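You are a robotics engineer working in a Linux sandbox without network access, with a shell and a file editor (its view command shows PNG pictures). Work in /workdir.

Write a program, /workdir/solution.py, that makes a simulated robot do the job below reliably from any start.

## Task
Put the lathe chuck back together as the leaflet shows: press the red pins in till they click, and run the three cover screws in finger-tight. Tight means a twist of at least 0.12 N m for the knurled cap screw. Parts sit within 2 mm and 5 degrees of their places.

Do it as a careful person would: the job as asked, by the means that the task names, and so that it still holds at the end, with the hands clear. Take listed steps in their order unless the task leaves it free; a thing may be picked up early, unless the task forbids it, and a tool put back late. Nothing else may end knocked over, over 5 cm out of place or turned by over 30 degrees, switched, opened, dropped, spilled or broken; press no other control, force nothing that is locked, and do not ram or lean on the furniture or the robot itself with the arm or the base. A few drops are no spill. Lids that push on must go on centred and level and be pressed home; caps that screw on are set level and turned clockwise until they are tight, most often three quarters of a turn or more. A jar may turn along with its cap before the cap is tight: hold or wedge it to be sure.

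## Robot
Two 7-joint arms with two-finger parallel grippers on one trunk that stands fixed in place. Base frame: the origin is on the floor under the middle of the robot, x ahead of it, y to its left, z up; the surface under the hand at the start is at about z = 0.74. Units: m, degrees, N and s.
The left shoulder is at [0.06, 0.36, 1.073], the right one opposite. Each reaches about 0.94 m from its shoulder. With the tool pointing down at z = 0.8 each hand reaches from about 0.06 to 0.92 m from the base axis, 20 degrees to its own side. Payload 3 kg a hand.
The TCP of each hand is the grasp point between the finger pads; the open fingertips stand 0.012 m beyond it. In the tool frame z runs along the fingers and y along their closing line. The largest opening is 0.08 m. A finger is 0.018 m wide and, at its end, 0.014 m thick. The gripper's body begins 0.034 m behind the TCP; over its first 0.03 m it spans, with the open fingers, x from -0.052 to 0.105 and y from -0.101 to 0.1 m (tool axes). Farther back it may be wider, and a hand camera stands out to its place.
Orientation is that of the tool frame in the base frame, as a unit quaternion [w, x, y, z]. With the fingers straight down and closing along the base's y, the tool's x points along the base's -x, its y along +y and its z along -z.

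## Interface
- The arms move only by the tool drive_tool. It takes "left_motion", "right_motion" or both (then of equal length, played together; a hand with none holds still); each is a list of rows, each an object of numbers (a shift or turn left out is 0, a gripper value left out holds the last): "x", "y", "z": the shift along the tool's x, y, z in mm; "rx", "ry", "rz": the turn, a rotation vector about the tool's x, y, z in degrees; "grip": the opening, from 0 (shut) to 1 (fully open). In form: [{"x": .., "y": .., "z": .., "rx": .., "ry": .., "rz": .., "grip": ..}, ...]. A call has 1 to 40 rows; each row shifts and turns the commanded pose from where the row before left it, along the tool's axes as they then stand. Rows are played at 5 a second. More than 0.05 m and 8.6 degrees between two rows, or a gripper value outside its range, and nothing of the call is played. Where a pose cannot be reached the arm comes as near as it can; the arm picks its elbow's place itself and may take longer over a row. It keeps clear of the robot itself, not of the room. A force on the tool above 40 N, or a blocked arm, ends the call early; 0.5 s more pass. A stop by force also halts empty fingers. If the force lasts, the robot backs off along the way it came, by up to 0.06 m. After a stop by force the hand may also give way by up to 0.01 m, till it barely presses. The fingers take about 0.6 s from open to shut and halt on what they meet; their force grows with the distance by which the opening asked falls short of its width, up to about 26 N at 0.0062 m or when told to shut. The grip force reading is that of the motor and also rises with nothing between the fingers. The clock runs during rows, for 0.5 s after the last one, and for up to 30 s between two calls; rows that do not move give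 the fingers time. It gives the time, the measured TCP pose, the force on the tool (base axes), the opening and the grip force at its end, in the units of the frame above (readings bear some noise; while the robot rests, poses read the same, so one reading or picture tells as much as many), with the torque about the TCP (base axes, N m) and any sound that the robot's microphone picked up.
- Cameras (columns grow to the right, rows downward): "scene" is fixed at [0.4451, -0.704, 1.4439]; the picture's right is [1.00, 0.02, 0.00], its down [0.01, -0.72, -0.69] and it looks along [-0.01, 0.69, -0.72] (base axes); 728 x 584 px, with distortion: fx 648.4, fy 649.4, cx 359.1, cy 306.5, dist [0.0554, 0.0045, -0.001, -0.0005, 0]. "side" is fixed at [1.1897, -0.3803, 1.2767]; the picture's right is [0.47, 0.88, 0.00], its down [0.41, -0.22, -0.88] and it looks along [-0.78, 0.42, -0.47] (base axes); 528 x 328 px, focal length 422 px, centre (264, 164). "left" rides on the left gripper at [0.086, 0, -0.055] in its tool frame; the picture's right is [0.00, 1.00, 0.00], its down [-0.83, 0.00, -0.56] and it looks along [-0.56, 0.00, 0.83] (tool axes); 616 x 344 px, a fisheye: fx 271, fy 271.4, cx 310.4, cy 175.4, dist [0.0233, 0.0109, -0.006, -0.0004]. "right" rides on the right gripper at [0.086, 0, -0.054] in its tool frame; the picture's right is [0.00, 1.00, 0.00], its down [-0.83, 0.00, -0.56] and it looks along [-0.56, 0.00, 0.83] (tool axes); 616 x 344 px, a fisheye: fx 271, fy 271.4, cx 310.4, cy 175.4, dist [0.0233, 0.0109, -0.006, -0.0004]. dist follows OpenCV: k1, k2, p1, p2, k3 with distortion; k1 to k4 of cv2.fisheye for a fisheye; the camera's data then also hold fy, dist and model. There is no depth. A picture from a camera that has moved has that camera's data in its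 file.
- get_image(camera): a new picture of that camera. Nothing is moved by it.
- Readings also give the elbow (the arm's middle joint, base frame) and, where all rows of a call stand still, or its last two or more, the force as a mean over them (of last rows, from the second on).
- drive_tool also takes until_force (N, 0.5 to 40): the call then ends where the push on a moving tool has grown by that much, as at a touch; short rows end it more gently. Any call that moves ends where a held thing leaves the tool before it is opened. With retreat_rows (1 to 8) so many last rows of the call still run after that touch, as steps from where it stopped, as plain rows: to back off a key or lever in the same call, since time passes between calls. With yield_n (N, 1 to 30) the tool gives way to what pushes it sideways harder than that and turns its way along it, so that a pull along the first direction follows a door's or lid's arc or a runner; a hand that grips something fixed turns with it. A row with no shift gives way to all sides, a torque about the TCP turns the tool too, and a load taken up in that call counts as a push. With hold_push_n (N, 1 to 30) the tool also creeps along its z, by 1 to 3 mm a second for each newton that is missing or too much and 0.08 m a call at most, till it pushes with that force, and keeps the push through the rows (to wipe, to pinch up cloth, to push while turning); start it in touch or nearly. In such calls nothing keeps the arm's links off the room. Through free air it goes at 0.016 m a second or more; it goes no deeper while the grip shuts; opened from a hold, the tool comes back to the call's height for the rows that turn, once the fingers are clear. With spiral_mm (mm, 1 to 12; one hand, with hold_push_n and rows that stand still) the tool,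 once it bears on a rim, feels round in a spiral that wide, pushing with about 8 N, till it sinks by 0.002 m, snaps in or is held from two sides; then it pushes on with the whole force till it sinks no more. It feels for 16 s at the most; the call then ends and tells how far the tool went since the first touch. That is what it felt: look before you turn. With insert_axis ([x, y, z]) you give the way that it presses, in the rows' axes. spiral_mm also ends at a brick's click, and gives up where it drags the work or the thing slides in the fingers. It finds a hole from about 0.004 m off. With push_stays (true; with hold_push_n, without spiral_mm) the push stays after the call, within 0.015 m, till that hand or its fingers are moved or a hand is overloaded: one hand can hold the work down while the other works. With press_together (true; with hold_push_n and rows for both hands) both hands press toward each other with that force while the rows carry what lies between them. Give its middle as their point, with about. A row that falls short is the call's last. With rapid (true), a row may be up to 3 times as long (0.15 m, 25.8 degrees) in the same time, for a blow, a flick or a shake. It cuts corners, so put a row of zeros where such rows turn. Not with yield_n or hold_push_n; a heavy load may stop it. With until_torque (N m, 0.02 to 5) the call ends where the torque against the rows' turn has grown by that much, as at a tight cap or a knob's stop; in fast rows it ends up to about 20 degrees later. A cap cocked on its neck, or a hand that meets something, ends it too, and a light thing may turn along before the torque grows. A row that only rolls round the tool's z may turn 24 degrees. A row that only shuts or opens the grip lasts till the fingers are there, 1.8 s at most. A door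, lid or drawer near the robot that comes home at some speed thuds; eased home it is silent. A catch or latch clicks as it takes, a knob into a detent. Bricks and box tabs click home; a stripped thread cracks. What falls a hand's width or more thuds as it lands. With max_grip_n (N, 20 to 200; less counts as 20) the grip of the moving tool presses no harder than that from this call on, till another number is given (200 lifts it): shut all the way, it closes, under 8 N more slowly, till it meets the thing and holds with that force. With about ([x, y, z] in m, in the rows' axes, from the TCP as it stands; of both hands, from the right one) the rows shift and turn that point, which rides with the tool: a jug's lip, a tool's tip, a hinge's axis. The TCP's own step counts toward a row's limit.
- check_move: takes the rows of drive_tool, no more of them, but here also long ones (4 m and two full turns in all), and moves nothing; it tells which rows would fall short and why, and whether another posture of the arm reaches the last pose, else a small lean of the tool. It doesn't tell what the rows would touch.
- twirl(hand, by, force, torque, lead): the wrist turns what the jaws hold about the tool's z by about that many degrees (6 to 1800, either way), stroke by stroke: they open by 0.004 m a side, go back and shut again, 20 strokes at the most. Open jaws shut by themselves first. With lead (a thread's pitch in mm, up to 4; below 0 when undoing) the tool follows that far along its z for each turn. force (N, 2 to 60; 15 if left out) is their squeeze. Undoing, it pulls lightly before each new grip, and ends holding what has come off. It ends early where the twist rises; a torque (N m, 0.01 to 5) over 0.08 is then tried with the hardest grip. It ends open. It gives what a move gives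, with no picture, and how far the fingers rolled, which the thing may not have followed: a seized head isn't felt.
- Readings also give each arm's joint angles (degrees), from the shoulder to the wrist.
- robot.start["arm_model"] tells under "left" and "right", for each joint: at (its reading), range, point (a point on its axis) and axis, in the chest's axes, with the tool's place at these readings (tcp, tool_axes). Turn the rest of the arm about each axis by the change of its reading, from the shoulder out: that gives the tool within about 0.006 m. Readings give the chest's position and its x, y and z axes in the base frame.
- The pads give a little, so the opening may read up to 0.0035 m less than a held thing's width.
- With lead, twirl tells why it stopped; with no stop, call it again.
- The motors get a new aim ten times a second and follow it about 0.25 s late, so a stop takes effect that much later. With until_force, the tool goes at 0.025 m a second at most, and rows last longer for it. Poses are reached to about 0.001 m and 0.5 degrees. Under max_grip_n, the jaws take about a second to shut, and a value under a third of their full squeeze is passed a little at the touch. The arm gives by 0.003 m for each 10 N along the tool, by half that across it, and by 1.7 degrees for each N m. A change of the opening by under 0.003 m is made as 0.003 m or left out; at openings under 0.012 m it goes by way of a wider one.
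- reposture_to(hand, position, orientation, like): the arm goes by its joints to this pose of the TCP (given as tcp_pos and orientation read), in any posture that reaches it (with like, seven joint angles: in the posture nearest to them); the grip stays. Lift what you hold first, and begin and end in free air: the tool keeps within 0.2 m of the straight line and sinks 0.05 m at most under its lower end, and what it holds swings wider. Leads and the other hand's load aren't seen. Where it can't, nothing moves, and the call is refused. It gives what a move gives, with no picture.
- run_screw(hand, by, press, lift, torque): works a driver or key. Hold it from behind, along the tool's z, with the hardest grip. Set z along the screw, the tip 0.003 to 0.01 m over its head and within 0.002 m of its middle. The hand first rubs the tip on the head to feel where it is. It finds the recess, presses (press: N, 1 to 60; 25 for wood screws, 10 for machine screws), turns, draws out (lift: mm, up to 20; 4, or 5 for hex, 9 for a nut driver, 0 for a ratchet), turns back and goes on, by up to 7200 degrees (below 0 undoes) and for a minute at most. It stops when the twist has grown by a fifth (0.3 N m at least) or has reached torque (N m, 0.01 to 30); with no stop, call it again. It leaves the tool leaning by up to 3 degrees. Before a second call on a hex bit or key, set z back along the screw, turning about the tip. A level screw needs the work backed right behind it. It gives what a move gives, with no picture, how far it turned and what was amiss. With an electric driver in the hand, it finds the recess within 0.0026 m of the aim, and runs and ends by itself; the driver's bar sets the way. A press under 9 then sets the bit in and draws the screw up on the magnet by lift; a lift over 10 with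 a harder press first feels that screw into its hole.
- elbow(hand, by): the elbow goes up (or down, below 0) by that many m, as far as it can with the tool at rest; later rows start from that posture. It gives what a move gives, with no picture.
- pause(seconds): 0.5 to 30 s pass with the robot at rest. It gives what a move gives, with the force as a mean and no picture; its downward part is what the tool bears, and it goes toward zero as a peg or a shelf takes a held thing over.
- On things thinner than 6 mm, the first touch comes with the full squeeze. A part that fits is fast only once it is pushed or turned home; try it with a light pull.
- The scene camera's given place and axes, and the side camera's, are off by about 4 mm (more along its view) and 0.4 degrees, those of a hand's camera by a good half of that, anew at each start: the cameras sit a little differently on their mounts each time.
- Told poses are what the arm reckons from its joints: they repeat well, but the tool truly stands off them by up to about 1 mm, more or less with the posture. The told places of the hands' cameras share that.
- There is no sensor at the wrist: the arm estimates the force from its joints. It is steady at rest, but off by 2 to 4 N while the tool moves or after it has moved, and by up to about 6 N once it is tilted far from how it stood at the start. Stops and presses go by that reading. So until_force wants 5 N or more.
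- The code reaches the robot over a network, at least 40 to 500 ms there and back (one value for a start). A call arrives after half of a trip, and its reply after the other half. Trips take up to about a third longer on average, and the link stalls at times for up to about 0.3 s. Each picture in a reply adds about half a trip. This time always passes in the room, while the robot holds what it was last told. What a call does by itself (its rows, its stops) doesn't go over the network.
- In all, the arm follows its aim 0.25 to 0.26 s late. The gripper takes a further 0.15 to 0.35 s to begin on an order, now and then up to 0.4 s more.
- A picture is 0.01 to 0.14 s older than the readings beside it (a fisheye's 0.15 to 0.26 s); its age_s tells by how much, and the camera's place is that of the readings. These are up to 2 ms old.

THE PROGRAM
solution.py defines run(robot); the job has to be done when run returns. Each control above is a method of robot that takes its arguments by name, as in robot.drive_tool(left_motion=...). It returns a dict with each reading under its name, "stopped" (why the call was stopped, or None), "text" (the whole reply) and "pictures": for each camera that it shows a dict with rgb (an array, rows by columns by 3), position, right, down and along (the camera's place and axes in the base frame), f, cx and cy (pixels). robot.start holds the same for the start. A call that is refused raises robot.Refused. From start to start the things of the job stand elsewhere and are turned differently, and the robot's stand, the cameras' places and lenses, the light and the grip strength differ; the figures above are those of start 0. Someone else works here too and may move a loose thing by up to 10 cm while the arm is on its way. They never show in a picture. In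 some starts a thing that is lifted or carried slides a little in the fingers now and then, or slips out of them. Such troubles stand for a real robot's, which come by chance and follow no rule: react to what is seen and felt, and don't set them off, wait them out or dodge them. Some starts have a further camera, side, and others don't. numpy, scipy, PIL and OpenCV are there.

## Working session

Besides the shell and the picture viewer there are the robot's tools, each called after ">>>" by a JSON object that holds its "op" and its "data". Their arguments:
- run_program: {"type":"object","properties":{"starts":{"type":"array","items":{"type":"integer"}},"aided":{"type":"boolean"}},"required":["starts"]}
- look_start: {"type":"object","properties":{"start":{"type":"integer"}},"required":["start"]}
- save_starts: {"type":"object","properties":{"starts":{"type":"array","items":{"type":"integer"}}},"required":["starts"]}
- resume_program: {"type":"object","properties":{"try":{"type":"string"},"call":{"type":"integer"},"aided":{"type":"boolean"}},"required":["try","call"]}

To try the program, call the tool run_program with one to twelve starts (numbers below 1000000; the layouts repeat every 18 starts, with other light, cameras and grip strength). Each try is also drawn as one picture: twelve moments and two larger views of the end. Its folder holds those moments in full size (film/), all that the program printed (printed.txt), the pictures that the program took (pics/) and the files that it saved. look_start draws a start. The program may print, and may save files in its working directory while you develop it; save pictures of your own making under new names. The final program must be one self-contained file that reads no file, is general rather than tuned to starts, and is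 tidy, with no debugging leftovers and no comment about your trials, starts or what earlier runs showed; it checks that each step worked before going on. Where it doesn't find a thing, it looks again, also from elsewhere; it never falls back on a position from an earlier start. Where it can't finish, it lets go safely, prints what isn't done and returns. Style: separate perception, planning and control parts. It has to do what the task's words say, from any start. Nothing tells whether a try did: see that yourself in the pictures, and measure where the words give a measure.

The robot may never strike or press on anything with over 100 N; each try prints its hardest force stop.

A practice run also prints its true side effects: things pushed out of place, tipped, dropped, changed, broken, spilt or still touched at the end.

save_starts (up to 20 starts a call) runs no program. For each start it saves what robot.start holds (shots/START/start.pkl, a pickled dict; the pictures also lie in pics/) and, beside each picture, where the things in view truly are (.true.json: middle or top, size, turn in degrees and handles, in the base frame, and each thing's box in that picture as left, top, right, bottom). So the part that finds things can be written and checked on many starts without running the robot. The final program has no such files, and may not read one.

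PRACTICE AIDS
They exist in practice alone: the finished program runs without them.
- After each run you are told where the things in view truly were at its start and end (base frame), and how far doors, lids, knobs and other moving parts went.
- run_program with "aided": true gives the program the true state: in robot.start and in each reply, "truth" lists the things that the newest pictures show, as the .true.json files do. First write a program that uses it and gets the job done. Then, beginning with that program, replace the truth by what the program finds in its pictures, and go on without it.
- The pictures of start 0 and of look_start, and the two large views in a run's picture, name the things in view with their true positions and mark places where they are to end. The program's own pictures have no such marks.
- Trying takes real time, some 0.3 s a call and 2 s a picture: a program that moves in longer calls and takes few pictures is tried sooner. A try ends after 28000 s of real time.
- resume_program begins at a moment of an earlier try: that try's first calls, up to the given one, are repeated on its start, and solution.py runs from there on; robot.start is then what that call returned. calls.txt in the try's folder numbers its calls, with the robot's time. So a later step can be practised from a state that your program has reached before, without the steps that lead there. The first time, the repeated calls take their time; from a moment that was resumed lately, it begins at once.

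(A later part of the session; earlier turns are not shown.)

```bash
cd /workdir && sed -n 150,320p src/d_scene.py; cat src/e_close.py
```

```text
        on_table = self.table_top()
        red, blue, contrast, warm = red * on_table, blue * on_table, contrast * on_table, warm * on_table
        self.red = ramp(red + blue, 0.2, 0.6)
        self.green = ramp(-red - blue, 0.22, 0.42)
        self.orange = ramp(np.minimum(red, -blue), 0.22, 0.36)
        self.beige = ramp(-blue, 0.21, 0.27) * ramp(red, 0.08, 0.16) * (1 - self.orange)
        self.grey = warm * ramp(-blue, 0.29, 0.23) * (1 - self.red)
        self.pale, self.dusky = self.grey * ramp(light, -0.6, -0.2), self.grey * ramp(light, 0.1, -0.25)
        self.dark = ramp(contrast, -0.15, -0.65) * (1 - self.red) * (1 - self.green) * (1 - self.orange)
        self.table *= on_table * (1 - self.dark)

    def table_top(self):
        """The cells within the table's outline."""
        solid = cv2.morphologyEx((self.table > 0.5).astype(np.uint8), cv2.MORPH_OPEN, np.ones((15, 15), np.uint8))
        if solid.any():
            cv2.fillConvexPoly(solid, cv2.convexHull(cv2.findNonZero(solid)), 1)
        return solid

    @staticmethod
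    def table_tone(tones):
        """The table is the large, bright, blue surface."""
        tones = tones[tones[:, 2] > np.percentile(tones[:, 2], 90) - 0.9]
        blueness = tones[:, 1] - tones[:, 0]
        return np.median(tones[blueness > np.percentile(blueness, 92) - 0.14], 0)

    def mean(self, layer, region, extent, yaw=0.0):
        """The mean of a layer over a region, given as a test of (x, y), laid on every cell in turn."""
        steps = np.arange(-int(extent / self.CELL), int(extent / self.CELL) + 1) * self.CELL
        local = apply(turn(Z, -yaw), vector(*np.meshgrid(steps, steps, indexing="ij")))
        kernel = region(local[..., 0], local[..., 1]).astype(np.float32)
        return cv2.filter2D(layer.astype(np.float32), -1, kernel / kernel.sum(), borderType=cv2.BORDER_CONSTANT)

    def ring_mean(self, layer, inner, outer):
        return self.mean(layer, lambda x, y: (np.hypot(x, y) >= inner) & (np.hypot(x, y) <= outer), outer)

    def box_mean(self, layer, x_range, half_width, yaw):
        return self.mean(layer, lambda x, y: (x >= x_range[0]) & (x <= x_range[1]) & (np.abs(y) <= half_width),
                         np.hypot(np.abs(x_range).max(), half_width), yaw)

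    def peaks(self, score_at, least, count, apart, yaws=(0.0,)):
        """The best places by a score that may depend on the yaw, as poses on the chart's surface."""
        scores = np.array([score_at(yaw) for yaw in yaws[:len(yaws) if count > 0 else 1]])
        best, found = scores.max(0), []
        while len(found) < count and best.max() > least:
            cell = np.unravel_index(best.argmax(), best.shape)
            found.append(upright(self.points[cell], yaws[scores[:, cell[0], cell[1]].argmax()]))
            best[level_distance(self.points, self.points[cell]) < apart] = 0
        return found


ON_TABLE = (8, 8, 0.5, 0.01, 0.01, 5)


def likeliest(shape, views, guesses, known, reach):
    """The best of some guesses at a thing on the table, or where it was known to be if none of them fits."""
    guesses = list(guesses) + ([] if known is None else [known])
    fit = best_fit(shape, views, guesses, ON_TABLE, reach) if guesses else None
    return fit.pose if fit and fit.score > shape.least_score else known


def find_leaflet(views, chart, known):
    front, half = -LEAFLET_SIZE[0] / 2, LEAFLET_SIZE[1] / 2

    def score(yaw):
        foot = chart.box_mean(chart.pale, (front, front + 40), half, yaw)
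        return 2 * foot - chart.box_mean(chart.pale, (front - 30, front + 40), half + 30, yaw) - 0.5
    guesses = [peak @ shift(y=along) for peak in chart.peaks(score, 0.25, 2, 80, np.arange(-40, 41, 4))
               for along in range(-60, 61, 20)]
    return likeliest(LEAFLET, views, guesses, known, 8)


def find_block(views, chart, known):
    x, y = np.array(BLOCK_SIZE) / 2
    peaks = chart.peaks(lambda yaw: chart.box_mean(chart.beige, (-x, x), y, yaw), 0.45, 1, 1, range(0, 180, 6))
    guesses = [raised(peak, TABLE - peak[2, 3]) @ turn(Z, yaw) for peak in peaks for yaw in (0, 180, -4, 176, 4, 184)]
    return likeliest(BLOCK, views, guesses, known, 5)


def find_chuck(views, scene):
    chart = Chart(views, scene, TABLE + RIM_HEIGHT)
    score = chart.ring_mean(chart.pale, 50, RIM_RADIUS) - chart.ring_mean(chart.pale, 105, 135)
    guesses = [peak @ shift(*nudge) @ turn(Z, yaw) for peak in chart.peaks(lambda _: score, 0.25, 2, 100)
               for nudge in ((0, 0), (12, 0), (-12, 0), (0, 12), (0, -12)) for yaw in (0, 30)]
    if not guesses:
        return None
    centred = best_fit(CHUCK, views, guesses, (10, 10, 1, 0.01, 0.01, 5), reach=7)
    fit = best_fit(CHUCK, views, centred.pose @ turn(Z, np.arange(0, 120, 5)), (2, 2, 1, 0.01, 0.01, 3), reach=2.5)
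    return fit.pose if fit.score > 0.17 else None


def cradles(block):
    """The poses in which the block's three cradles hold a pinion."""
    return block @ lying(vector(-66.3, CRADLE_PLACES, CRADLE_HEIGHT), 0)


def find_discs(views, chart, wanted):
    def band(layer, inner, outer):
        return chart.ring_mean(layer, inner, outer) - chart.ring_mean(layer, outer + 7, outer + 16)

    shining = np.maximum(chart.orange, chart.beige)
    scores = {GEAR: lambda: band(np.maximum(chart.dusky, 0.6 * chart.grey), 24, 47),
              RING: lambda: np.maximum(band(chart.orange, 20, 26), band(shining, 20, 26) - chart.ring_mean(shining, 0, 14)),
              COVER: lambda: chart.ring_mean(chart.green, 18, 50)}
    for shape in wanted:
        yaws = np.arange(0, 120, 12) if shape is COVER else [0]
        guesses = [raised(peak, -7) @ turn(Z, yaw)
                   for peak in chart.peaks(lambda _: scores[shape](), 0.2, 3, 60) for yaw in yaws]
        fit = best_fit(shape, views, guesses, (6, 6, 3, 3, 3, 6)) if guesses else None
        if fit and fit.score > shape.least_score:
            yield Part(shape, fit.pose)


def find_rods(chart, scene, wanted):
    """The likeliest places of the pinions, pins and screws. A close look has to tell how each one lies."""
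    def away_from(parts, gap):
        return np.min([np.ones(chart.points.shape[:2])] + [
            part.shape.distance(apply(inverse(part.pose), chart.points)) > gap for part in parts], 0)

    def guesses(shape, score_at, least, apart, yaws=(0.0,)):
        doubt = 0.6 ** sum(level_distance(chart.points, spot) < 12 for kind, spot in scene.dismissed if kind is shape)
        count = wanted.get(shape, 0) - sum(part.shape is shape for part in found)
        return [Part(shape, lying(place(peak), yaw_of(peak)) @ shift(z=-shape.middle))
                for peak in chart.peaks(lambda yaw: doubt * clear * score_at(yaw), least, count, apart, yaws)]

    plain = chuck_distance(apply(inverse(scene.chuck), chart.points)) > 3
    steel, found = np.maximum(chart.grey, chart.dark), []
    if scene.block is not None:
        cradled = [Part(PINION, pose) for pose in cradles(scene.block)]
        found += [part for part in cradled if steel[away_from([part], -1) == 0].mean() > 0.55]
        plain = plain * away_from(cradled, 9)
        off_outline = np.abs((np.abs(apply(inverse(scene.block), chart.points)[..., :2]) - np.array(BLOCK_SIZE) / 2).max(-1))
        steel = np.where(off_outline < 9, chart.dark, steel)
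        for hole in apply(scene.block, BLOCK_HOLES):
            plain = plain * (level_distance(chart.points, hole) > 7)
    bare = np.maximum(chart.table, scene.support(chart.points) > TABLE)
    clear = away_from(scene.parts, 3) * ramp(chart.ring_mean(bare, 14, 45), 0.25, 0.5)
    clear *= chart.points[..., 0] < scene.back_wall - 30
    bar = steel * away_from(found, 9) * (level_distance(chart.points, place(scene.chuck)) > PLATE_RADIUS + 2)
    standing = 0.3 * ramp(chart.ring_mean(bar * plain * (1 - chart.red), 0, 8), 0.2, 0.7)
    found += guesses(PINION, lambda yaw: np.maximum(
        1.3 * chart.box_mean(bar, (-21, 21), 7, yaw) - 0.8 * chart.box_mean(bar, (-32, 32), 20, yaw), standing),
        0.15, 35, range(0, 180, 15))
    dark = chart.dark * plain * away_from(found, 4)
    found += guesses(PIN, lambda _: chart.ring_mean(chart.red, 0, 5), 0.12, 14)
    return found + guesses(SCREW, lambda _: chart.ring_mean(dark, 0, 8) - chart.ring_mean(dark, 18, 26) / 2, 0.15, 18)


def read_scene(scene, views, wanted):
    """Brings the scene up to date from overview pictures. `wanted` tells how many of each part are still loose."""
    known, scene.leaflet = scene.leaflet, None
    chart = Chart(views, scene, TABLE)
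    scene.leaflet = find_leaflet(views, chart, known)
    if scene.chuck is None:
        scene.back_wall = max((chart.table_top() * chart.points[..., 0]).max() - 20, scene.back_wall)
        scene.chuck = find_chuck(views, scene)
    if scene.chuck is None:
        return
    scene.block = find_block(views, Chart(views, scene, TABLE + np.mean(BLOCK_STEPS)), scene.block)
    chart = Chart(views, scene, scene.support(Chart.GRID) + 7)
    scene.free_table = chart.points[chart.ring_mean(chart.table, 0, 45) > 0.93] * [1, 1, 0] + TABLE * Z
    scene.parts = [part for part in scene.parts if part.fitted or scene.over_chuck(part.centre)]
    scene.parts += find_discs(views, chart, [shape for shape in (GEAR, RING, COVER) if shape in wanted])
    scene.parts += find_rods(chart, scene, wanted)


# ======================================================================================================
# Perception: close looks at single things
# ======================================================================================================

GLANCE_SCORE = 0.17  # how well a part has to fit a single picture, where its pose is nearly known
CLUTTER_SCORE = 0.4  # how well a rod has to fit among the chuck's many edges


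def settled(scene, shape, pose):
    """A fitted pose, laid level if it is nearly so, and not sunk into what is under it."""
    if isinstance(shape, Disc):
        rest = scene.support(place(pose)[None])[0]
        flat = angle_between(axis_of(pose), Z) < 2.5
        return upright(vector(*pose[:2, 3], max(pose[2, 3], rest)), yaw_of(pose)) if flat else pose
    head, rise = apply(pose, shape.head * Z), 90 - angle_between(axis_of(pose), Z)
    rest = scene.support(head[None])[0] + shape.radius
    if scene.block is not None and level_distance(apply(cradles(scene.block), shape.head * Z), head).min() < 6:
        rest = TABLE + CRADLE_HEIGHT
    if abs(rise) < 9 and head[2] < rest + 3:
        head[2], rise = np.clip(head[2], rest, rest + 0.8), 0
    return lying(head, yaw_of(pose, 2), rise) @ shift(z=-shape.head)


def rod_guesses(scene, shape, views, centre, span):
    """The likeliest poses of a rod that lies or stands within `span` of a place."""
    spots = centre + vector(*combinations(*2 * [np.arange(-span, span + 1, 2.5)]))
    spots[:, 2] = scene.support(spots)
    base, guesses = vector(*centre[:2], np.median(spots[:, 2])), []
    flat = lying(base + shape.radius * Z, np.arange(0, 360, 12)) @ shift(z=-shape.middle)
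    for pose in list(flat) + [lying(base - shape.back * Z, 0, 90), lying(base + shape.tip * Z, 0, -90)]:
        score = scan(shape, views, pose, spots - base)
        guesses.append((score.max(), frame(origin=spots[score.argmax()] - base) @ pose))
    return [pose for _, pose in sorted(guesses, key=lambda guess: -guess[0])[:12]]


def locate_rod(scene, part, views):
    """Finds the head first, lying or standing, then tries every way in which the rod may point from there."""
    def refined(guesses, reach):
        return best_fit(shape, views, guesses, (4, 4, 4, 15, 15, 0.01), reach, shift(z=shape.head))

    shape = part.shape
    rough = refined(rod_guesses(scene, shape, views, part.centre, shape.tip / 2 + 8) + [part.pose], 4)
    yaw, rise = combinations(range(0, 360, 20), (0, 30, -25, 55))
    guesses = lying(apply(rough.pose, shape.head * Z), np.r_[yaw, 0], np.r_[rise, 90]) @ shift(z=-shape.head)
    return refined(np.concatenate([guesses, [rough.pose, settled(scene, shape, rough.pose)]]), 3.5)


def locate_disc(part, views):
    nudges = np.vstack([np.zeros(3), 6 * heading(np.arange(0, 360, 60))])
    nudge, yaw = combinations(range(len(nudges)), range(0, 120, 10) if part.shape is COVER else [0])
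    return best_fit(part.shape, views, part.pose @ upright(nudges[nudge], yaw), (4, 4, 3, 3, 3, 5), 6)


def fit_part(scene, part, views):
    return locate_disc(part, views) if isinstance(part.shape, Disc) else locate_rod(scene, part, views)


def find_on_chuck(scene, shape, views, expected):
    """A part that was lost over the chuck: in the pose expected, or anywhere on top."""
    def new(pose):
        return all(np.linalg.norm(place(pose) - place(part.pose)) > 15 for part in scene.parts if part.shape is shape)

    centres = apply(scene.chuck, vector(*combinations(*2 * [np.arange(-75, 76, 50)])))
    if isinstance(shape, Disc):
        guesses = upright(centres / 2 + place(expected) / 2)
    else:
        guesses = [pose for centre in centres for pose in rod_guesses(scene, shape, views, centre, 25)[:4]]
    rough = [fit_shape(shape, views, guess, (4, 4, 4, 15, 15, 5), (6, 3, 1.5), shift(z=shape.head))
             for guess in guesses if new(guess)]
    fits = [fit_part(scene, Part(shape, fit.pose), views) for fit in sorted(rough, key=lambda fit: -fit.score)[:4]]
    kept = fit_shape(shape, views, expected, np.full(6, 1.5))
    fits.append(kept._replace(score=1.2 * kept.score))
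    best = max((fit for fit in fits if new(fit.pose)), key=lambda fit: fit.score, default=None)
    least = CLUTTER_SCORE if isinstance(shape, Rod) else shape.least_score
    return Part(shape, best.pose) if best and best.score > least else None


def locate(scene, part, views):
    """Brings a part's pose, and the block's if that is in view, up to date; tells whether the part is there."""
    if scene.block is not None and level_distance(part.centre, place(scene.block)) < BLOCK_SIZE[1]:
        fit = fit_shape(BLOCK, views, scene.block, (3, 3, 0.01, 0.01, 0.01, 1.5))
        if fit.score > BLOCK.least_score:
            scene.block = fit.pose
    fit = fit_part(scene, part, views)
    if fit.score < part.shape.least_score:
        return False
    part.pose = settled(scene, part.shape, fit.pose)
    return True


def has_moved(scene, part, view):
    """Whether a picture in which the part should show fails to show it there."""
    fit = fit_shape(part.shape, [view], part.pose, np.full(6, 1.5), (4, 2, 1.2), shift(z=part.shape.middle))
    moved = np.linalg.norm(apply(fit.pose, part.shape.middle * Z) - part.centre)
    return (fit.score < GLANCE_SCORE or moved > 2.5) and scene.sight(place(view.pose), part.centre, [part]) > 3


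def locate_chuck(guess, views, turns):
    return best_fit(CHUCK, views, guess @ turn(Z, turns), (3, 3, 3, 0.01, 0.01, 2), reach=4)


def locate_gripped(shape, view, pose, holder, play, across):
    """A part between the pads of the tool `holder`: within `play` of this pose, unless it has plainly slid out
    (or across, by so much) or drooped."""
    pads = holder @ shift(z=FINGERTIP / 2)
    pivot, lever = inverse(pose) @ pads, apply(inverse(pads) @ pose, shape.middle * Z)[0]
    kept = fit_shape(shape, [view], pose, play, (5, 3, 2, 1.5, 1.2), pivot)
    x, z, droop = combinations(across, (0, 2, 4, 6, 8), np.arange(0, min(2 * abs(lever), 14) + 1, 7) * -np.sign(lever))
    guesses = pads @ shift(x, 0, z) @ turn(Y, droop) @ inverse(pads) @ pose
    spread = np.maximum(play, (0, 0, 1.5, 0, min(abs(lever), 4), 0))
    slid = max((fit_shape(shape, [view], guess, spread, (3, 2, 1.2, 1.2), pivot) for guess in guesses),
               key=lambda fit: fit.evidence)
    return slid if slid.evidence > 1.35 * kept.evidence else kept


def locate_offered(shape, view, pose, holder):
    """The pose of a pin or screw that the other hand holds out."""
    return locate_gripped(shape, view, pose, holder, (0.8, 0.8, 0.8, 2.5, 2.5, 2.5), (-3, 0, 3))


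def locate_held(shape, view, held):
    """The pose of a part in the frame of the tool that holds it, and whose camera this is."""
    return locate_gripped(shape, view.from_tool(), held, frame(), (0.5, 0.3, 0.5, 1, 1.5, 1.5), [0])
```

```bash
cd /workdir; ls; wc -l src/*.py; cat src/b_shapes.py
```

```text
dev
pics
runs
shots
solution.py
src
start0
   134 src/a_geometry.py
   225 src/b_shapes.py
   155 src/c_fit.py
   314 src/d_scene.py
   123 src/e_close.py
   193 src/f_planning.py
   230 src/g_grasps.py
   173 src/h_control.py
   422 src/i_job.py
  1969 total
# ======================================================================================================
# Known shapes
# ======================================================================================================

# A tint is the way a surface stands out from its surroundings, in (log red/green, log blue/green, log light).
ANY, RED, GREEN, ORANGE, BEIGE, DARK, STEEL = range(7)
TINTS = np.array([[0, 0, 0], [2, 1.2, 0], [-2.5, -2.5, 0], [2.5, -2.5, 0], [0, -7, 0], [0, 0, -2.5], [5, -5, 0]])

# Points along edges. An edge with a drop tops a wall, whose foot is the outline where the wall faces the eye.
Edges = namedtuple("Edges", "point tangent outward drop inside outside")


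def joined(pieces):
    return Edges(*map(np.concatenate, zip(*pieces)))


def chosen(edges, keep):
    return Edges(*(field[keep] for field in edges))


def edges_at(point, tangent, outward, inside=ANY, outside=ANY, drop=0.0):
    ones = np.ones(len(point), int)
    return Edges(point, tangent * ones[:, None], outward * ones[:, None], drop * ones, inside * ones, outside * ones)


def line_edges(start, end, outward, count, inside, drop=0.0):
    start, end = np.asarray(start, float), np.asarray(end, float)
    along = (np.arange(count)[:, None] + 0.5) / count
    return edges_at(start + along * (end - start), unit(end - start), outward, inside, drop=drop)


def circle_edges(centre, radius, inside=ANY, drop=0.0, hole=False, count=None):
    count = count or int(np.clip(2.5 * radius, 16, 72))
    radial = heading(360 * (np.arange(count) + 0.5) / count)
    return edges_at(centre + radius * radial, np.cross(Z, radial), -radial if hole else radial, inside, drop=drop)


class Shape:
    """A solid of revolution about z, given by the corners (z, radius, tint of the face that follows),
    with further edges of its own. `blank` tells where on it no edge is to be looked for, and `least_score` how well
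    it has to fit a picture to be believed."""

    def __init__(self, name, profile=(), extra=(), blank=None, least_score=0.22):
        self.name, self.extra, self.blank, self.least_score = name, list(extra), blank, least_score
        corners = np.array(profile, float).reshape(-1, 3)
        self.z, self.r, self.tint = corners[:, 0], corners[:, 1], corners[:-1, 2].astype(int)
        self.rims = [circle_edges(z * Z, r) for z, r in zip(self.z, self.r) if r > 0]

    @property
    def skin(self):
        """Points all over the shape."""
        return np.vstack([edges.point[::2] for edges in self.rims + self.extra])

    def top_at(self, radius):
        """The height of the solid's upper face at these distances from its axis."""
        share = (radius[..., None] - self.r[:-1]) / (np.diff(self.r) + 1e-9)
        return np.where((share >= 0) & (share <= 1), self.z[:-1] + share * np.diff(self.z), -np.inf).max(-1)

    def first_hit(self, eye, targets):
        """How far along the way from the eye to each target the solid is met (1 at the target), and its tint."""
        rise = np.where(np.diff(self.z) == 0, 1e-3, np.diff(self.z))
        slope, way = np.diff(self.r) / rise, (targets - eye)[:, None, :]
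        r_eye, r_way = self.r[:-1] + slope * (eye[2] - self.z[:-1]), slope * way[..., 2]
        a = way[..., 0] ** 2 + way[..., 1] ** 2 - r_way ** 2
        b = way[..., 0] * eye[0] + way[..., 1] * eye[1] - r_eye * r_way
        square = b ** 2 - a * (eye[0] ** 2 + eye[1] ** 2 - r_eye ** 2)
        t = (-b + np.array([-1, 1])[:, None, None] * np.sqrt(np.abs(square))) / (a + 1e-12)
        share = (eye[2] + t * way[..., 2] - self.z[:-1]) / rise
        t = np.where((square > 0) & (share >= 0) & (share <= 1) & (t > 0), t, np.inf).min(0)
        return t.min(1), np.where(np.isfinite(t.min(1)), self.tint[t.argmin(1)], ANY)

    def flanks(self, eye):
        """The lines along which the eye grazes the round faces."""
        out, bearing = np.hypot(eye[0], eye[1]) + 1e-9, np.degrees(np.arctan2(eye[1], eye[0]))
        for z0, z1, r0, r1 in zip(self.z, self.z[1:], self.r, self.r[1:]):
            cosine = (r0 + (r1 - r0) * (eye[2] - z0) / (z1 - z0)) / out if abs(z1 - z0) > 3 else 1
            for side in (-1, 1) if abs(cosine) < 1 else ():
                radial = heading(bearing + side * np.degrees(np.arccos(cosine)))
                yield line_edges(z0 * Z + r0 * radial, z1 * Z + r1 * radial, radial, 6, ANY)

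    def outline(self, eye):
        """The edges that an eye at this place in the shape's frame sees, with the tints on both sides."""
        pieces = [e._replace(point=e.point - Z * (e.drop * (((eye - e.point) * e.outward).sum(1) > 0))[:, None])
                  for e in self.extra]
        if not self.rims:
            return joined(pieces)
        own = joined(self.rims + list(self.flanks(eye)))
        if self.blank:
            own = chosen(own, ~self.blank(own.point))
        across = unit(np.cross(own.point - eye, own.tangent))
        own = own._replace(outward=across, inside=self.first_hit(eye, own.point - 0.4 * across)[1],
                           outside=self.first_hit(eye, own.point + 0.4 * across)[1])
        edges = joined([own] + pieces)
        hidden_by = (1 - self.first_hit(eye, edges.point)[0]) * np.linalg.norm(edges.point - eye, axis=1)
        return chosen(edges, hidden_by < 0.6)

    def distance(self, points):
        """The distance from points in the shape's frame to a stack of cylinders that holds it."""
        return np.min([tube_distance(points, min(z0, z1), max(z0, z1), max(r0, r1))
                       for z0, z1, r0, r1 in zip(self.z, self.z[1:], self.r, self.r[1:]) if z1 > z0 + 3], 0)


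class Rod(Shape):
    """A pin, screw or pinion: z runs from its thick end to the end that goes in first.
    `head` is the z of the thick part's middle, `shank` the width of the thin part."""

    def __init__(self, name, profile, head, shank=None, **more):
        super().__init__(name, profile, **more)
        self.back, self.tip, self.radius = self.z.min(), self.z.max(), self.r.max()
        self.head, self.shank, self.width = head, shank, 2 * self.radius
        self.middle = (self.back + self.tip) / 2


class Disc(Shape):
    """The gear, ring or cover, with z up from its underside. It is held by its hub, which is `width` across, with the
    TCP at grip_height, and its underside comes to rest at seat, measured up from the chuck's rim."""

    def __init__(self, name, profile, width, grip_height, seat, **more):
        super().__init__(name, profile, **more)
        self.width, self.grip_height, self.seat, self.head = width, grip_height, seat, grip_height - 8
        self.back, self.tip, self.middle = 0.0, self.z.max(), self.z.max() / 2
        self.radius = level_distance(self.skin, 0).max()

    def distance(self, points):
        return np.minimum(super().distance(points), tube_distance(points, 0, 8, self.radius))


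TABLE = 740.0
RIM_HEIGHT, PLATE_HEIGHT = 70.0, 10.0
PLATE_TOP, CAVITY_FLOOR = PLATE_HEIGHT - RIM_HEIGHT, -36.0
RIM_RADIUS, CAVITY_RADIUS, PLATE_RADIUS, HOLE_CIRCLE = 69.3, 50.6, 97.5, 60.0
PIN_ANGLES, SCREW_ANGLES = (0, 120, 240), (60, 180, 300)
BORE_DEPTH, PINION_HOME, EAR_TOP, SCREW_PITCH = 16.0, 72.0, 5.0, 1.5
BLOCK_SIZE, BLOCK_STEPS = (157.0, 210.0), (10.0, 18.0)
CRADLE_PLACES, CRADLE_HEIGHT, RAIL_HEIGHT = (-65, 0, 65), 21.0, 16.3
BLOCK_HOLES = vector(*combinations((13, 58.5), CRADLE_PLACES, BLOCK_STEPS[1]))
LEAFLET_SIZE = (193.0, 420.0, 265.0)


def under_ear(points):
    bearing = wrap(np.degrees(np.arctan2(points[:, 1], points[:, 0])), 120)
    return (np.abs(bearing) < 16) & (np.hypot(points[:, 0], points[:, 1]) > 45)


def ear_edges():
    for angle in PIN_ANGLES:
        out, side, top = heading(angle), heading(angle + 90), 7.7 * Z
        yield circle_edges(HOLE_CIRCLE * out + top, 5.5, GREEN, drop=4.2, hole=True, count=20)
        yield line_edges(69.3 * out - 3 * side + top, 69.3 * out + 3 * side + top, out, 3, GREEN, drop=4.2)
        for sign in (-1, 1):
            yield line_edges(53 * out + sign * 12.2 * side + top, 63 * out + sign * 10 * side + top, sign * side,
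                             5, GREEN, drop=4.2)


def block_edges():
    (x, y), (low, high) = np.array(BLOCK_SIZE) / 2, BLOCK_STEPS
    yield line_edges((-x, -y, low), (-x, y, low), -X, 24, BEIGE, low)
    yield line_edges((x, -y, high), (x, y, high), X, 24, BEIGE, high)
    for sign in (-1, 1):
        yield line_edges((-x, sign * y, low), (0, sign * y, low), sign * Y, 10, BEIGE, low)
        yield line_edges((0, sign * y, high), (x, sign * y, high), sign * Y, 10, BEIGE, high)
    for hole in BLOCK_HOLES:
        yield circle_edges(hole, 5 if hole[0] > 30 else 3.3, DARK, count=8)


def leaflet_edges():
    x, y, height = LEAFLET_SIZE[0] / 2, LEAFLET_SIZE[1] / 2, LEAFLET_SIZE[2]
    yield line_edges((-x, -y, 0), (-x, y, 0), -X, 30, STEEL)
    for sign in (-1, 1):
        yield line_edges((-x, sign * y, 0), (-x / 2, sign * y, height / 2), sign * Y, 15, STEEL)


PIN = Rod("red pin", [(-10.7, 0, RED), (-10.7, 5.8, RED), (0, 6.15, RED), (0, 2.85, STEEL), (9.8, 2.85, STEEL),
                      (9.8, 0, ANY)], head=-5.4, shank=6, least_score=0.31)
SCREW = Rod("screw", [(-9.9, 0, DARK), (-9.9, 7.95, DARK), (0, 8.1, DARK), (0, 4.65, DARK), (12.8, 4.0, DARK),
                      (12.8, 0, ANY)], head=-5, shank=8, least_score=0.27,
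            extra=[circle_edges(-9.9 * Z, 4.2, DARK, count=12)])
PINION = Rod("pinion", [(0.3, 0, STEEL), (0.3, 8.8, STEEL), (9, 8.8, STEEL), (9, 4.7, STEEL), (18, 4.7, STEEL),
                        (18, 8.9, STEEL), (27, 8.95, DARK), (46.3, 5.45, DARK), (46.3, 0, ANY)], head=13.5,
             least_score=0.21)
GEAR = Disc("scroll gear", [(1, 20.1, DARK), (1.7, 49.65, DARK), (8.8, 49.25, DARK), (10.9, 25.85, DARK),
                            (23.9, 25.6, DARK), (23.7, 20.4, DARK), (1, 20.1, ANY)],
            width=52, grip_height=27, seat=-36.0)
RING = Disc("thrust ring", [(0.5, 20.45, ORANGE), (0.7, 25.8, ORANGE), (8.3, 25.6, ORANGE), (8.2, 20.45, ORANGE),
                            (0.5, 20.45, ANY)], width=52, grip_height=13.5, seat=-12.0)
COVER = Disc("cover", [(1.4, 14.65, GREEN), (3.6, 52.2, GREEN), (7.9, 51.4, GREEN), (8.3, 26.9, GREEN),
                       (19.6, 26.85, GREEN), (19.7, 15.15, GREEN), (1.4, 14.65, ANY)],
             width=54, grip_height=23, seat=-2.5, extra=ear_edges(), blank=under_ear)
CHUCK = Shape("chuck", [(PLATE_TOP - PLATE_HEIGHT, PLATE_RADIUS, DARK), (PLATE_TOP, PLATE_RADIUS, DARK),
                        (PLATE_TOP, RIM_RADIUS, STEEL), (0, RIM_RADIUS, STEEL), (-0.9, CAVITY_RADIUS, STEEL),
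                        (CAVITY_FLOOR, CAVITY_RADIUS, STEEL), (CAVITY_FLOOR, 0, ANY)],
              extra=[circle_edges(HOLE_CIRCLE * heading(angle), radius, DARK)
                     for angles, radius in ((PIN_ANGLES, 3.75), (SCREW_ANGLES, 5.25)) for angle in angles],
              blank=lambda points: (points[:, 2] < -30) & (np.hypot(points[:, 0], points[:, 1]) < RIM_RADIUS + 1))
BLOCK = Shape("block", extra=block_edges())
LEAFLET = Shape("leaflet", extra=leaflet_edges())

# The hand camera in the tool's frame, as drawn; each one sits a little off it.
CAMERA_MOUNT = shift(85.7, 0, -54.3) @ turn(Y, -34.27) @ turn(Z, 90)
FINGERTIP, PAD_BACK, PAD_HALF, PAD_THICKNESS, FINGER_THICKNESS, FULL_OPENING = 12.0, -6.0, 9.0, 10.0, 14.5, 80.0
PAD_LOOK = (8.35, -4.8, 9.25, 9.65)


def finger_boxes(opening):
    """The fingers as boxes (low corner, high corner) in the tool's frame."""
    steps = np.array([[(-PAD_HALF, 0, PAD_BACK), (PAD_HALF, FINGER_THICKNESS, FINGERTIP)],
                      [(-10, 9, -15), (10, 21, PAD_BACK)], [(-11, 12, -34), (11, 28, -15)]]) + opening / 2 * Y
    return np.concatenate([steps, np.sort(steps * [1, -1, 1], axis=1)])


def pad_shape(opening, mount):
    """The edges of the dark finger pads, in the frame of a camera with this mount."""
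    front, back, tip, thickness = PAD_LOOK
    pieces = []
    for sign in (-1, 1):
        inner, outer = sign * (opening / 2 + 3), sign * (opening / 2 + thickness)
        pieces += [line_edges((front, outer, back + 1), (front, outer, tip - 1), sign * Y, 10, DARK),
                   line_edges((2 - PAD_HALF, outer, back), (front - 2, outer, back), sign * Y, 10, DARK),
                   line_edges((front, inner, tip), (front, outer - sign, tip), Z, 8, DARK)]
    edges, to_camera = joined(pieces), inverse(mount)
    return Shape("pads", extra=[edges._replace(point=apply(to_camera, edges.point),
                                               tangent=edges.tangent @ to_camera[:3, :3].T,
                                               outward=edges.outward @ to_camera[:3, :3].T)])
```

```bash
cd /workdir; cat src/d_scene.py
```

```text
# ======================================================================================================
# Perception: what stands where on the table
# ======================================================================================================

class Part:
    """A part of the job, where it was last seen, and whether it has been put in its place."""

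    def __init__(self, shape, pose, fitted=False):
        self.shape, self.pose, self.fitted = shape, pose, fitted

    @property
    def centre(self):
        return apply(self.pose, self.shape.middle * Z)


class Scene:
    """The chuck (from the middle of its rim), the parts block, the leaflet and the parts."""

    def __init__(self):
        self.chuck = self.block = self.leaflet = self.free_table = None
        self.back_wall = 900.0  # the x beyond which the bench's back and its shelves stand
        self.parts = []
        self.dismissed = []  # (shape, place) where a close look found no such part
        self.troubles = []  # places where fetching a part went wrong
        self.misses = []  # tool poses in which the fingers got no hold

    def loose(self, shape):
        return [part for part in self.parts if part.shape is shape and not part.fitted]

    def trouble_with(self, part):
        return sum(level_distance(part.centre, spot) < 20 for spot in self.troubles)

    def easiest(self, shape):
        """The loose part of this kind that has given the least trouble and lies nearest to the chuck."""
        return min(self.loose(shape),
                   key=lambda part: (self.trouble_with(part), level_distance(part.centre, place(self.chuck))))

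    def support(self, points):
        """The height of the table, chuck or block under the points."""
        height = np.full(np.shape(points)[:-1], TABLE)
        if self.chuck is not None:
            discs = [part for part in self.parts if part.fitted and isinstance(part.shape, Disc)]
            for part in [Part(CHUCK, self.chuck)] + discs:
                height = np.maximum(height, part.pose[2, 3] + part.shape.top_at(level_distance(points, place(part.pose))))
        if self.block is not None:
            local = apply(inverse(self.block), points)
            over = (np.abs(local[..., :2]) < np.array(BLOCK_SIZE) / 2).all(-1)
            height = np.where(over, TABLE + np.where(local[..., 0] > 0, BLOCK_STEPS[1], BLOCK_STEPS[0]), height)
        return height

    def clearance(self, points, ignore=()):
        """The distance from each point to the nearest thing that stands on the table, up to about 60 mm.
        Until the table has been seen, the leaflet may stand anywhere on its far side."""
        flat = points.reshape(-1, 3)
        room = np.minimum(self.back_wall - flat[:, 0], 200)
        if self.chuck is None:
            room = np.minimum(room, np.maximum(flat[:, 2] - TABLE - LEAFLET_SIZE[2], 450 - flat[:, 0]))
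        for pose, extent, distance in self.obstacles(ignore):
            near = np.flatnonzero((flat[:, 2] < pose[2, 3] + extent + 60)
                                  & (np.abs(flat[:, :2] - place(pose)[:2]) < extent + 60).all(1))
            if len(near):
                room[near] = np.minimum(room[near], distance(apply(inverse(pose), flat[near])))
        return room.reshape(points.shape[:-1])

    def sight(self, eyes, target, ignore=()):
        """How far the line of sight from each eye to the target keeps from the things on the table."""
        line = target + np.linspace(0.06, 0.7, 22)[:, None] * (eyes - target)[..., None, :]
        return self.clearance(line, ignore).min(-1)

    def over_chuck(self, point, margin=0.0):
        return self.chuck is not None and level_distance(point, place(self.chuck)) < RIM_RADIUS + margin

    def obstacles(self, ignore):
        if self.chuck is not None:
            yield self.chuck, PLATE_RADIUS, chuck_distance
        if self.block is not None:
            yield self.block, BLOCK_SIZE[1], block_distance
        if self.leaflet is not None:
            yield self.leaflet, LEAFLET_SIZE[2], leaflet_distance
        for part in self.parts:
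            if part not in ignore:
                yield part.pose, max(part.shape.radius, part.shape.tip), part.shape.distance


def chuck_distance(points):
    clamps = [box_distance(apply(turn(Z, -angle), points), (RIM_RADIUS, -8, PLATE_TOP), (97, 8, PLATE_TOP + 12))
              for angle in SCREW_ANGLES]
    return np.min(clamps + [tube_distance(points, -RIM_HEIGHT, PLATE_TOP, PLATE_RADIUS),
                            tube_distance(points, PLATE_TOP, CAVITY_FLOOR, RIM_RADIUS),
                            tube_distance(points, PLATE_TOP, 0, RIM_RADIUS, CAVITY_RADIUS),
                            tube_distance(points, PLATE_TOP, -4, 19)], 0)


def block_distance(points):
    x, y = np.array(BLOCK_SIZE) / 2
    rails = [box_distance(points, (-69, side - 11, 0), (-38, side + 11, RAIL_HEIGHT)) for side in CRADLE_PLACES]
    return np.min(rails + [box_distance(points, (-x, -y, 0), (x, y, BLOCK_STEPS[0])),
                           box_distance(points, (0, -y, 0), (x, y, BLOCK_STEPS[1]))], 0)


def leaflet_distance(points):
    half, height = LEAFLET_SIZE[0] / 2, LEAFLET_SIZE[2]
    off_face = ((np.abs(points[:, 0]) - half) * height + points[:, 2] * half) / np.hypot(half, height)
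    return np.max([off_face, np.abs(points[:, 1]) - LEAFLET_SIZE[1] / 2, points[:, 2] - height], 0) - 2


def hull_mask(view, points):
    mask = np.zeros(view.rgb.shape[:2], np.uint8)
    cv2.fillConvexPoly(mask, cv2.convexHull(view.project(points).round().astype(np.int32)), 1)
    return mask


def hidden_mask(view, scene):
    """Where the fingers, the leaflet and the chuck's body hide the table in a picture."""
    rows, columns = np.indices(view.rgb.shape[:2])
    tip = view.project(apply(view.tool, vector(PAD_HALF, view.opening / 2 - 6, FINGERTIP + 4)))
    mask = ((rows > tip[1]) & (np.abs(columns - view.centre[0]) > tip[0] - view.centre[0])).astype(np.uint8)
    if scene.chuck is not None:
        rim = (RIM_RADIUS + 3) * heading(np.arange(0, 360, 10))
        mask |= hull_mask(view, apply(scene.chuck, np.vstack([rim + 2 * Z, rim + (PLATE_TOP + 12) * Z])))
    if scene.leaflet is not None:
        depth, width, height = LEAFLET_SIZE
        up, side = combinations(np.linspace(0, 1, 8), (-1, 1))
        for along in np.linspace(-width / 2 + 17, width / 2 - 17, 11):
            mask |= hull_mask(view, apply(scene.leaflet, np.vstack(
                [vector(side * (depth / 2 * (1 - up) + 5), along + end, up * (height + 6)) for end in (-23, 23)])))
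    return mask


class Chart:
    """The views laid together as seen from straight above, and how far each cell looks like each kind of surface."""
    CELL = 2.5
    GRID = vector(*np.meshgrid(np.arange(150, 1150, CELL), np.arange(-720, 720, CELL), indexing="ij"))

    def __init__(self, views, scene, height):
        self.points = self.GRID + vector(z=height)
        total, weights = 0, 1e-6
        for view in views:
            pixels, sight = view.project(self.points), place(view.pose) - self.points
            seen = view.in_picture(pixels) & (view.sample(pixels, hidden_mask(view, scene) * np.float32(1)) == 0)
            tone = tone_of(view.rgb)
            around = cv2.medianBlur(np.clip(45 * tone[..., 2], 0, 255).astype(np.uint8), 41) / np.float32(45)
            layers = view.sample(pixels, np.dstack([tone, tone[..., 2] - around]))
            layers[..., :3] -= self.table_tone(layers[seen][:, :3])
            weight = seen * (400 * sight[..., 2] / (sight ** 2).sum(-1)) ** 4
            total, weights = total + layers * weight[..., None], weights + weight
        red, blue, light, contrast = np.moveaxis(total / weights[..., None], -1, 0)
        warm = ramp(red - blue, 0.10, 0.22)
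        self.table = (weights > 1e-3) * (1 - warm) * ramp(-red - blue, 0.42, 0.22) * ramp(light, -0.9, -0.5)
        on_table = self.table_top()
        red, blue, contrast, warm = red * on_table, blue * on_table, contrast * on_table, warm * on_table
        self.red = ramp(red + blue, 0.2, 0.6)
        self.green = ramp(-red - blue, 0.22, 0.42)
        self.orange = ramp(np.minimum(red, -blue), 0.22, 0.36)
        self.beige = ramp(-blue, 0.21, 0.27) * ramp(red, 0.08, 0.16) * (1 - self.orange)
        self.grey = warm * ramp(-blue, 0.29, 0.23) * (1 - self.red)
        self.pale, self.dusky = self.grey * ramp(light, -0.6, -0.2), self.grey * ramp(light, 0.1, -0.25)
        self.dark = ramp(contrast, -0.15, -0.65) * (1 - self.red) * (1 - self.green) * (1 - self.orange)
        self.table *= on_table * (1 - self.dark)

    def table_top(self):
        """The cells within the table's outline."""
        solid = cv2.morphologyEx((self.table > 0.5).astype(np.uint8), cv2.MORPH_OPEN, np.ones((15, 15), np.uint8))
        if solid.any():
            cv2.fillConvexPoly(solid, cv2.convexHull(cv2.findNonZero(solid)), 1)
        return solid

    @staticmethod
    def table_tone(tones):
        """The table is the large, bright, blue surface."""
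        tones = tones[tones[:, 2] > np.percentile(tones[:, 2], 90) - 0.9]
        blueness = tones[:, 1] - tones[:, 0]
        return np.median(tones[blueness > np.percentile(blueness, 92) - 0.14], 0)

    def mean(self, layer, region, extent, yaw=0.0):
        """The mean of a layer over a region, given as a test of (x, y), laid on every cell in turn."""
        steps = np.arange(-int(extent / self.CELL), int(extent / self.CELL) + 1) * self.CELL
        local = apply(turn(Z, -yaw), vector(*np.meshgrid(steps, steps, indexing="ij")))
        kernel = region(local[..., 0], local[..., 1]).astype(np.float32)
        return cv2.filter2D(layer.astype(np.float32), -1, kernel / kernel.sum(), borderType=cv2.BORDER_CONSTANT)

    def ring_mean(self, layer, inner, outer):
        return self.mean(layer, lambda x, y: (np.hypot(x, y) >= inner) & (np.hypot(x, y) <= outer), outer)

    def box_mean(self, layer, x_range, half_width, yaw):
        return self.mean(layer, lambda x, y: (x >= x_range[0]) & (x <= x_range[1]) & (np.abs(y) <= half_width),
                         np.hypot(np.abs(x_range).max(), half_width), yaw)

    def peaks(self, score_at, least, count, apart, yaws=(0.0,)):
        """The best places by a score that may depend on the yaw, as poses on the chart's surface."""
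        scores = np.array([score_at(yaw) for yaw in yaws[:len(yaws) if count > 0 else 1]])
        best, found = scores.max(0), []
        while len(found) < count and best.max() > least:
            cell = np.unravel_index(best.argmax(), best.shape)
            found.append(upright(self.points[cell], yaws[scores[:, cell[0], cell[1]].argmax()]))
            best[level_distance(self.points, self.points[cell]) < apart] = 0
        return found


ON_TABLE = (8, 8, 0.5, 0.01, 0.01, 5)


def likeliest(shape, views, guesses, known, reach):
    """The best of some guesses at a thing on the table, or where it was known to be if none of them fits."""
    guesses = list(guesses) + ([] if known is None else [known])
    fit = best_fit(shape, views, guesses, ON_TABLE, reach) if guesses else None
    return fit.pose if fit and fit.score > shape.least_score else known


def find_leaflet(views, chart, known):
    front, half = -LEAFLET_SIZE[0] / 2, LEAFLET_SIZE[1] / 2

    def score(yaw):
        foot = chart.box_mean(chart.pale, (front, front + 40), half, yaw)
        return 2 * foot - chart.box_mean(chart.pale, (front - 30, front + 40), half + 30, yaw) - 0.5
    guesses = [peak @ shift(y=along) for peak in chart.peaks(score, 0.25, 2, 80, np.arange(-40, 41, 4))
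               for along in range(-60, 61, 20)]
    return likeliest(LEAFLET, views, guesses, known, 8)


def find_block(views, chart, known):
    x, y = np.array(BLOCK_SIZE) / 2
    peaks = chart.peaks(lambda yaw: chart.box_mean(chart.beige, (-x, x), y, yaw), 0.45, 1, 1, range(0, 180, 6))
    guesses = [raised(peak, TABLE - peak[2, 3]) @ turn(Z, yaw) for peak in peaks for yaw in (0, 180, -4, 176, 4, 184)]
    return likeliest(BLOCK, views, guesses, known, 5)


def find_chuck(views, scene):
    chart = Chart(views, scene, TABLE + RIM_HEIGHT)
    score = chart.ring_mean(chart.pale, 50, RIM_RADIUS) - chart.ring_mean(chart.pale, 105, 135)
    guesses = [peak @ shift(*nudge) @ turn(Z, yaw) for peak in chart.peaks(lambda _: score, 0.25, 2, 100)
               for nudge in ((0, 0), (12, 0), (-12, 0), (0, 12), (0, -12)) for yaw in (0, 30)]
    if not guesses:
        return None
    centred = best_fit(CHUCK, views, guesses, (10, 10, 1, 0.01, 0.01, 5), reach=7)
    fit = best_fit(CHUCK, views, centred.pose @ turn(Z, np.arange(0, 120, 5)), (2, 2, 1, 0.01, 0.01, 3), reach=2.5)
    return fit.pose if fit.score > 0.17 else None


def cradles(block):
    """The poses in which the block's three cradles hold a pinion."""
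    return block @ lying(vector(-66.3, CRADLE_PLACES, CRADLE_HEIGHT), 0)


def find_discs(views, chart, wanted):
    def band(layer, inner, outer):
        return chart.ring_mean(layer, inner, outer) - chart.ring_mean(layer, outer + 7, outer + 16)

    shining = np.maximum(chart.orange, chart.beige)
    scores = {GEAR: lambda: band(np.maximum(chart.dusky, 0.6 * chart.grey), 24, 47),
              RING: lambda: np.maximum(band(chart.orange, 20, 26), band(shining, 20, 26) - chart.ring_mean(shining, 0, 14)),
              COVER: lambda: chart.ring_mean(chart.green, 18, 50)}
    for shape in wanted:
        yaws = np.arange(0, 120, 12) if shape is COVER else [0]
        guesses = [raised(peak, -7) @ turn(Z, yaw)
                   for peak in chart.peaks(lambda _: scores[shape](), 0.2, 3, 60) for yaw in yaws]
        fit = best_fit(shape, views, guesses, (6, 6, 3, 3, 3, 6)) if guesses else None
        if fit and fit.score > shape.least_score:
            yield Part(shape, fit.pose)


def find_rods(chart, scene, wanted):
    """The likeliest places of the pinions, pins and screws. A close look has to tell how each one lies."""
    def away_from(parts, gap):
        return np.min([np.ones(chart.points.shape[:2])] + [
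            part.shape.distance(apply(inverse(part.pose), chart.points)) > gap for part in parts], 0)

    def guesses(shape, score_at, least, apart, yaws=(0.0,)):
        doubt = 0.6 ** sum(level_distance(chart.points, spot) < 12 for kind, spot in scene.dismissed if kind is shape)
        count = wanted.get(shape, 0) - sum(part.shape is shape for part in found)
        return [Part(shape, lying(place(peak), yaw_of(peak)) @ shift(z=-shape.middle))
                for peak in chart.peaks(lambda yaw: doubt * clear * score_at(yaw), least, count, apart, yaws)]

    plain = chuck_distance(apply(inverse(scene.chuck), chart.points)) > 3
    steel, found = np.maximum(chart.grey, chart.dark), []
    if scene.block is not None:
        cradled = [Part(PINION, pose) for pose in cradles(scene.block)]
        found += [part for part in cradled if steel[away_from([part], -1) == 0].mean() > 0.55]
        plain = plain * away_from(cradled, 9)
        off_outline = np.abs((np.abs(apply(inverse(scene.block), chart.points)[..., :2]) - np.array(BLOCK_SIZE) / 2).max(-1))
        steel = np.where(off_outline < 9, chart.dark, steel)
        for hole in apply(scene.block, BLOCK_HOLES):
            plain = plain * (level_distance(chart.points, hole) > 7)
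    bare = np.maximum(chart.table, scene.support(chart.points) > TABLE)
    clear = away_from(scene.parts, 3) * ramp(chart.ring_mean(bare, 14, 45), 0.25, 0.5)
    clear *= chart.points[..., 0] < scene.back_wall - 30
    bar = steel * away_from(found, 9) * (level_distance(chart.points, place(scene.chuck)) > PLATE_RADIUS + 2)
    standing = 0.3 * ramp(chart.ring_mean(bar * plain * (1 - chart.red), 0, 8), 0.2, 0.7)
    found += guesses(PINION, lambda yaw: np.maximum(
        1.3 * chart.box_mean(bar, (-21, 21), 7, yaw) - 0.8 * chart.box_mean(bar, (-32, 32), 20, yaw), standing),
        0.15, 35, range(0, 180, 15))
    dark = chart.dark * plain * away_from(found, 4)
    found += guesses(PIN, lambda _: chart.ring_mean(chart.red, 0, 5), 0.12, 14)
    return found + guesses(SCREW, lambda _: chart.ring_mean(dark, 0, 8) - chart.ring_mean(dark, 18, 26) / 2, 0.15, 18)


def read_scene(scene, views, wanted):
    """Brings the scene up to date from overview pictures. `wanted` tells how many of each part are still loose."""
    known, scene.leaflet = scene.leaflet, None
    chart = Chart(views, scene, TABLE)
    scene.leaflet = find_leaflet(views, chart, known)
    if scene.chuck is None:
        scene.back_wall = max((chart.table_top() * chart.points[..., 0]).max() - 20, scene.back_wall)
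        scene.chuck = find_chuck(views, scene)
    if scene.chuck is None:
        return
    scene.block = find_block(views, Chart(views, scene, TABLE + np.mean(BLOCK_STEPS)), scene.block)
    chart = Chart(views, scene, scene.support(Chart.GRID) + 7)
    scene.free_table = chart.points[chart.ring_mean(chart.table, 0, 45) > 0.93] * [1, 1, 0] + TABLE * Z
    scene.parts = [part for part in scene.parts if part.fitted or scene.over_chuck(part.centre)]
    scene.parts += find_discs(views, chart, [shape for shape in (GEAR, RING, COVER) if shape in wanted])
    scene.parts += find_rods(chart, scene, wanted)
```

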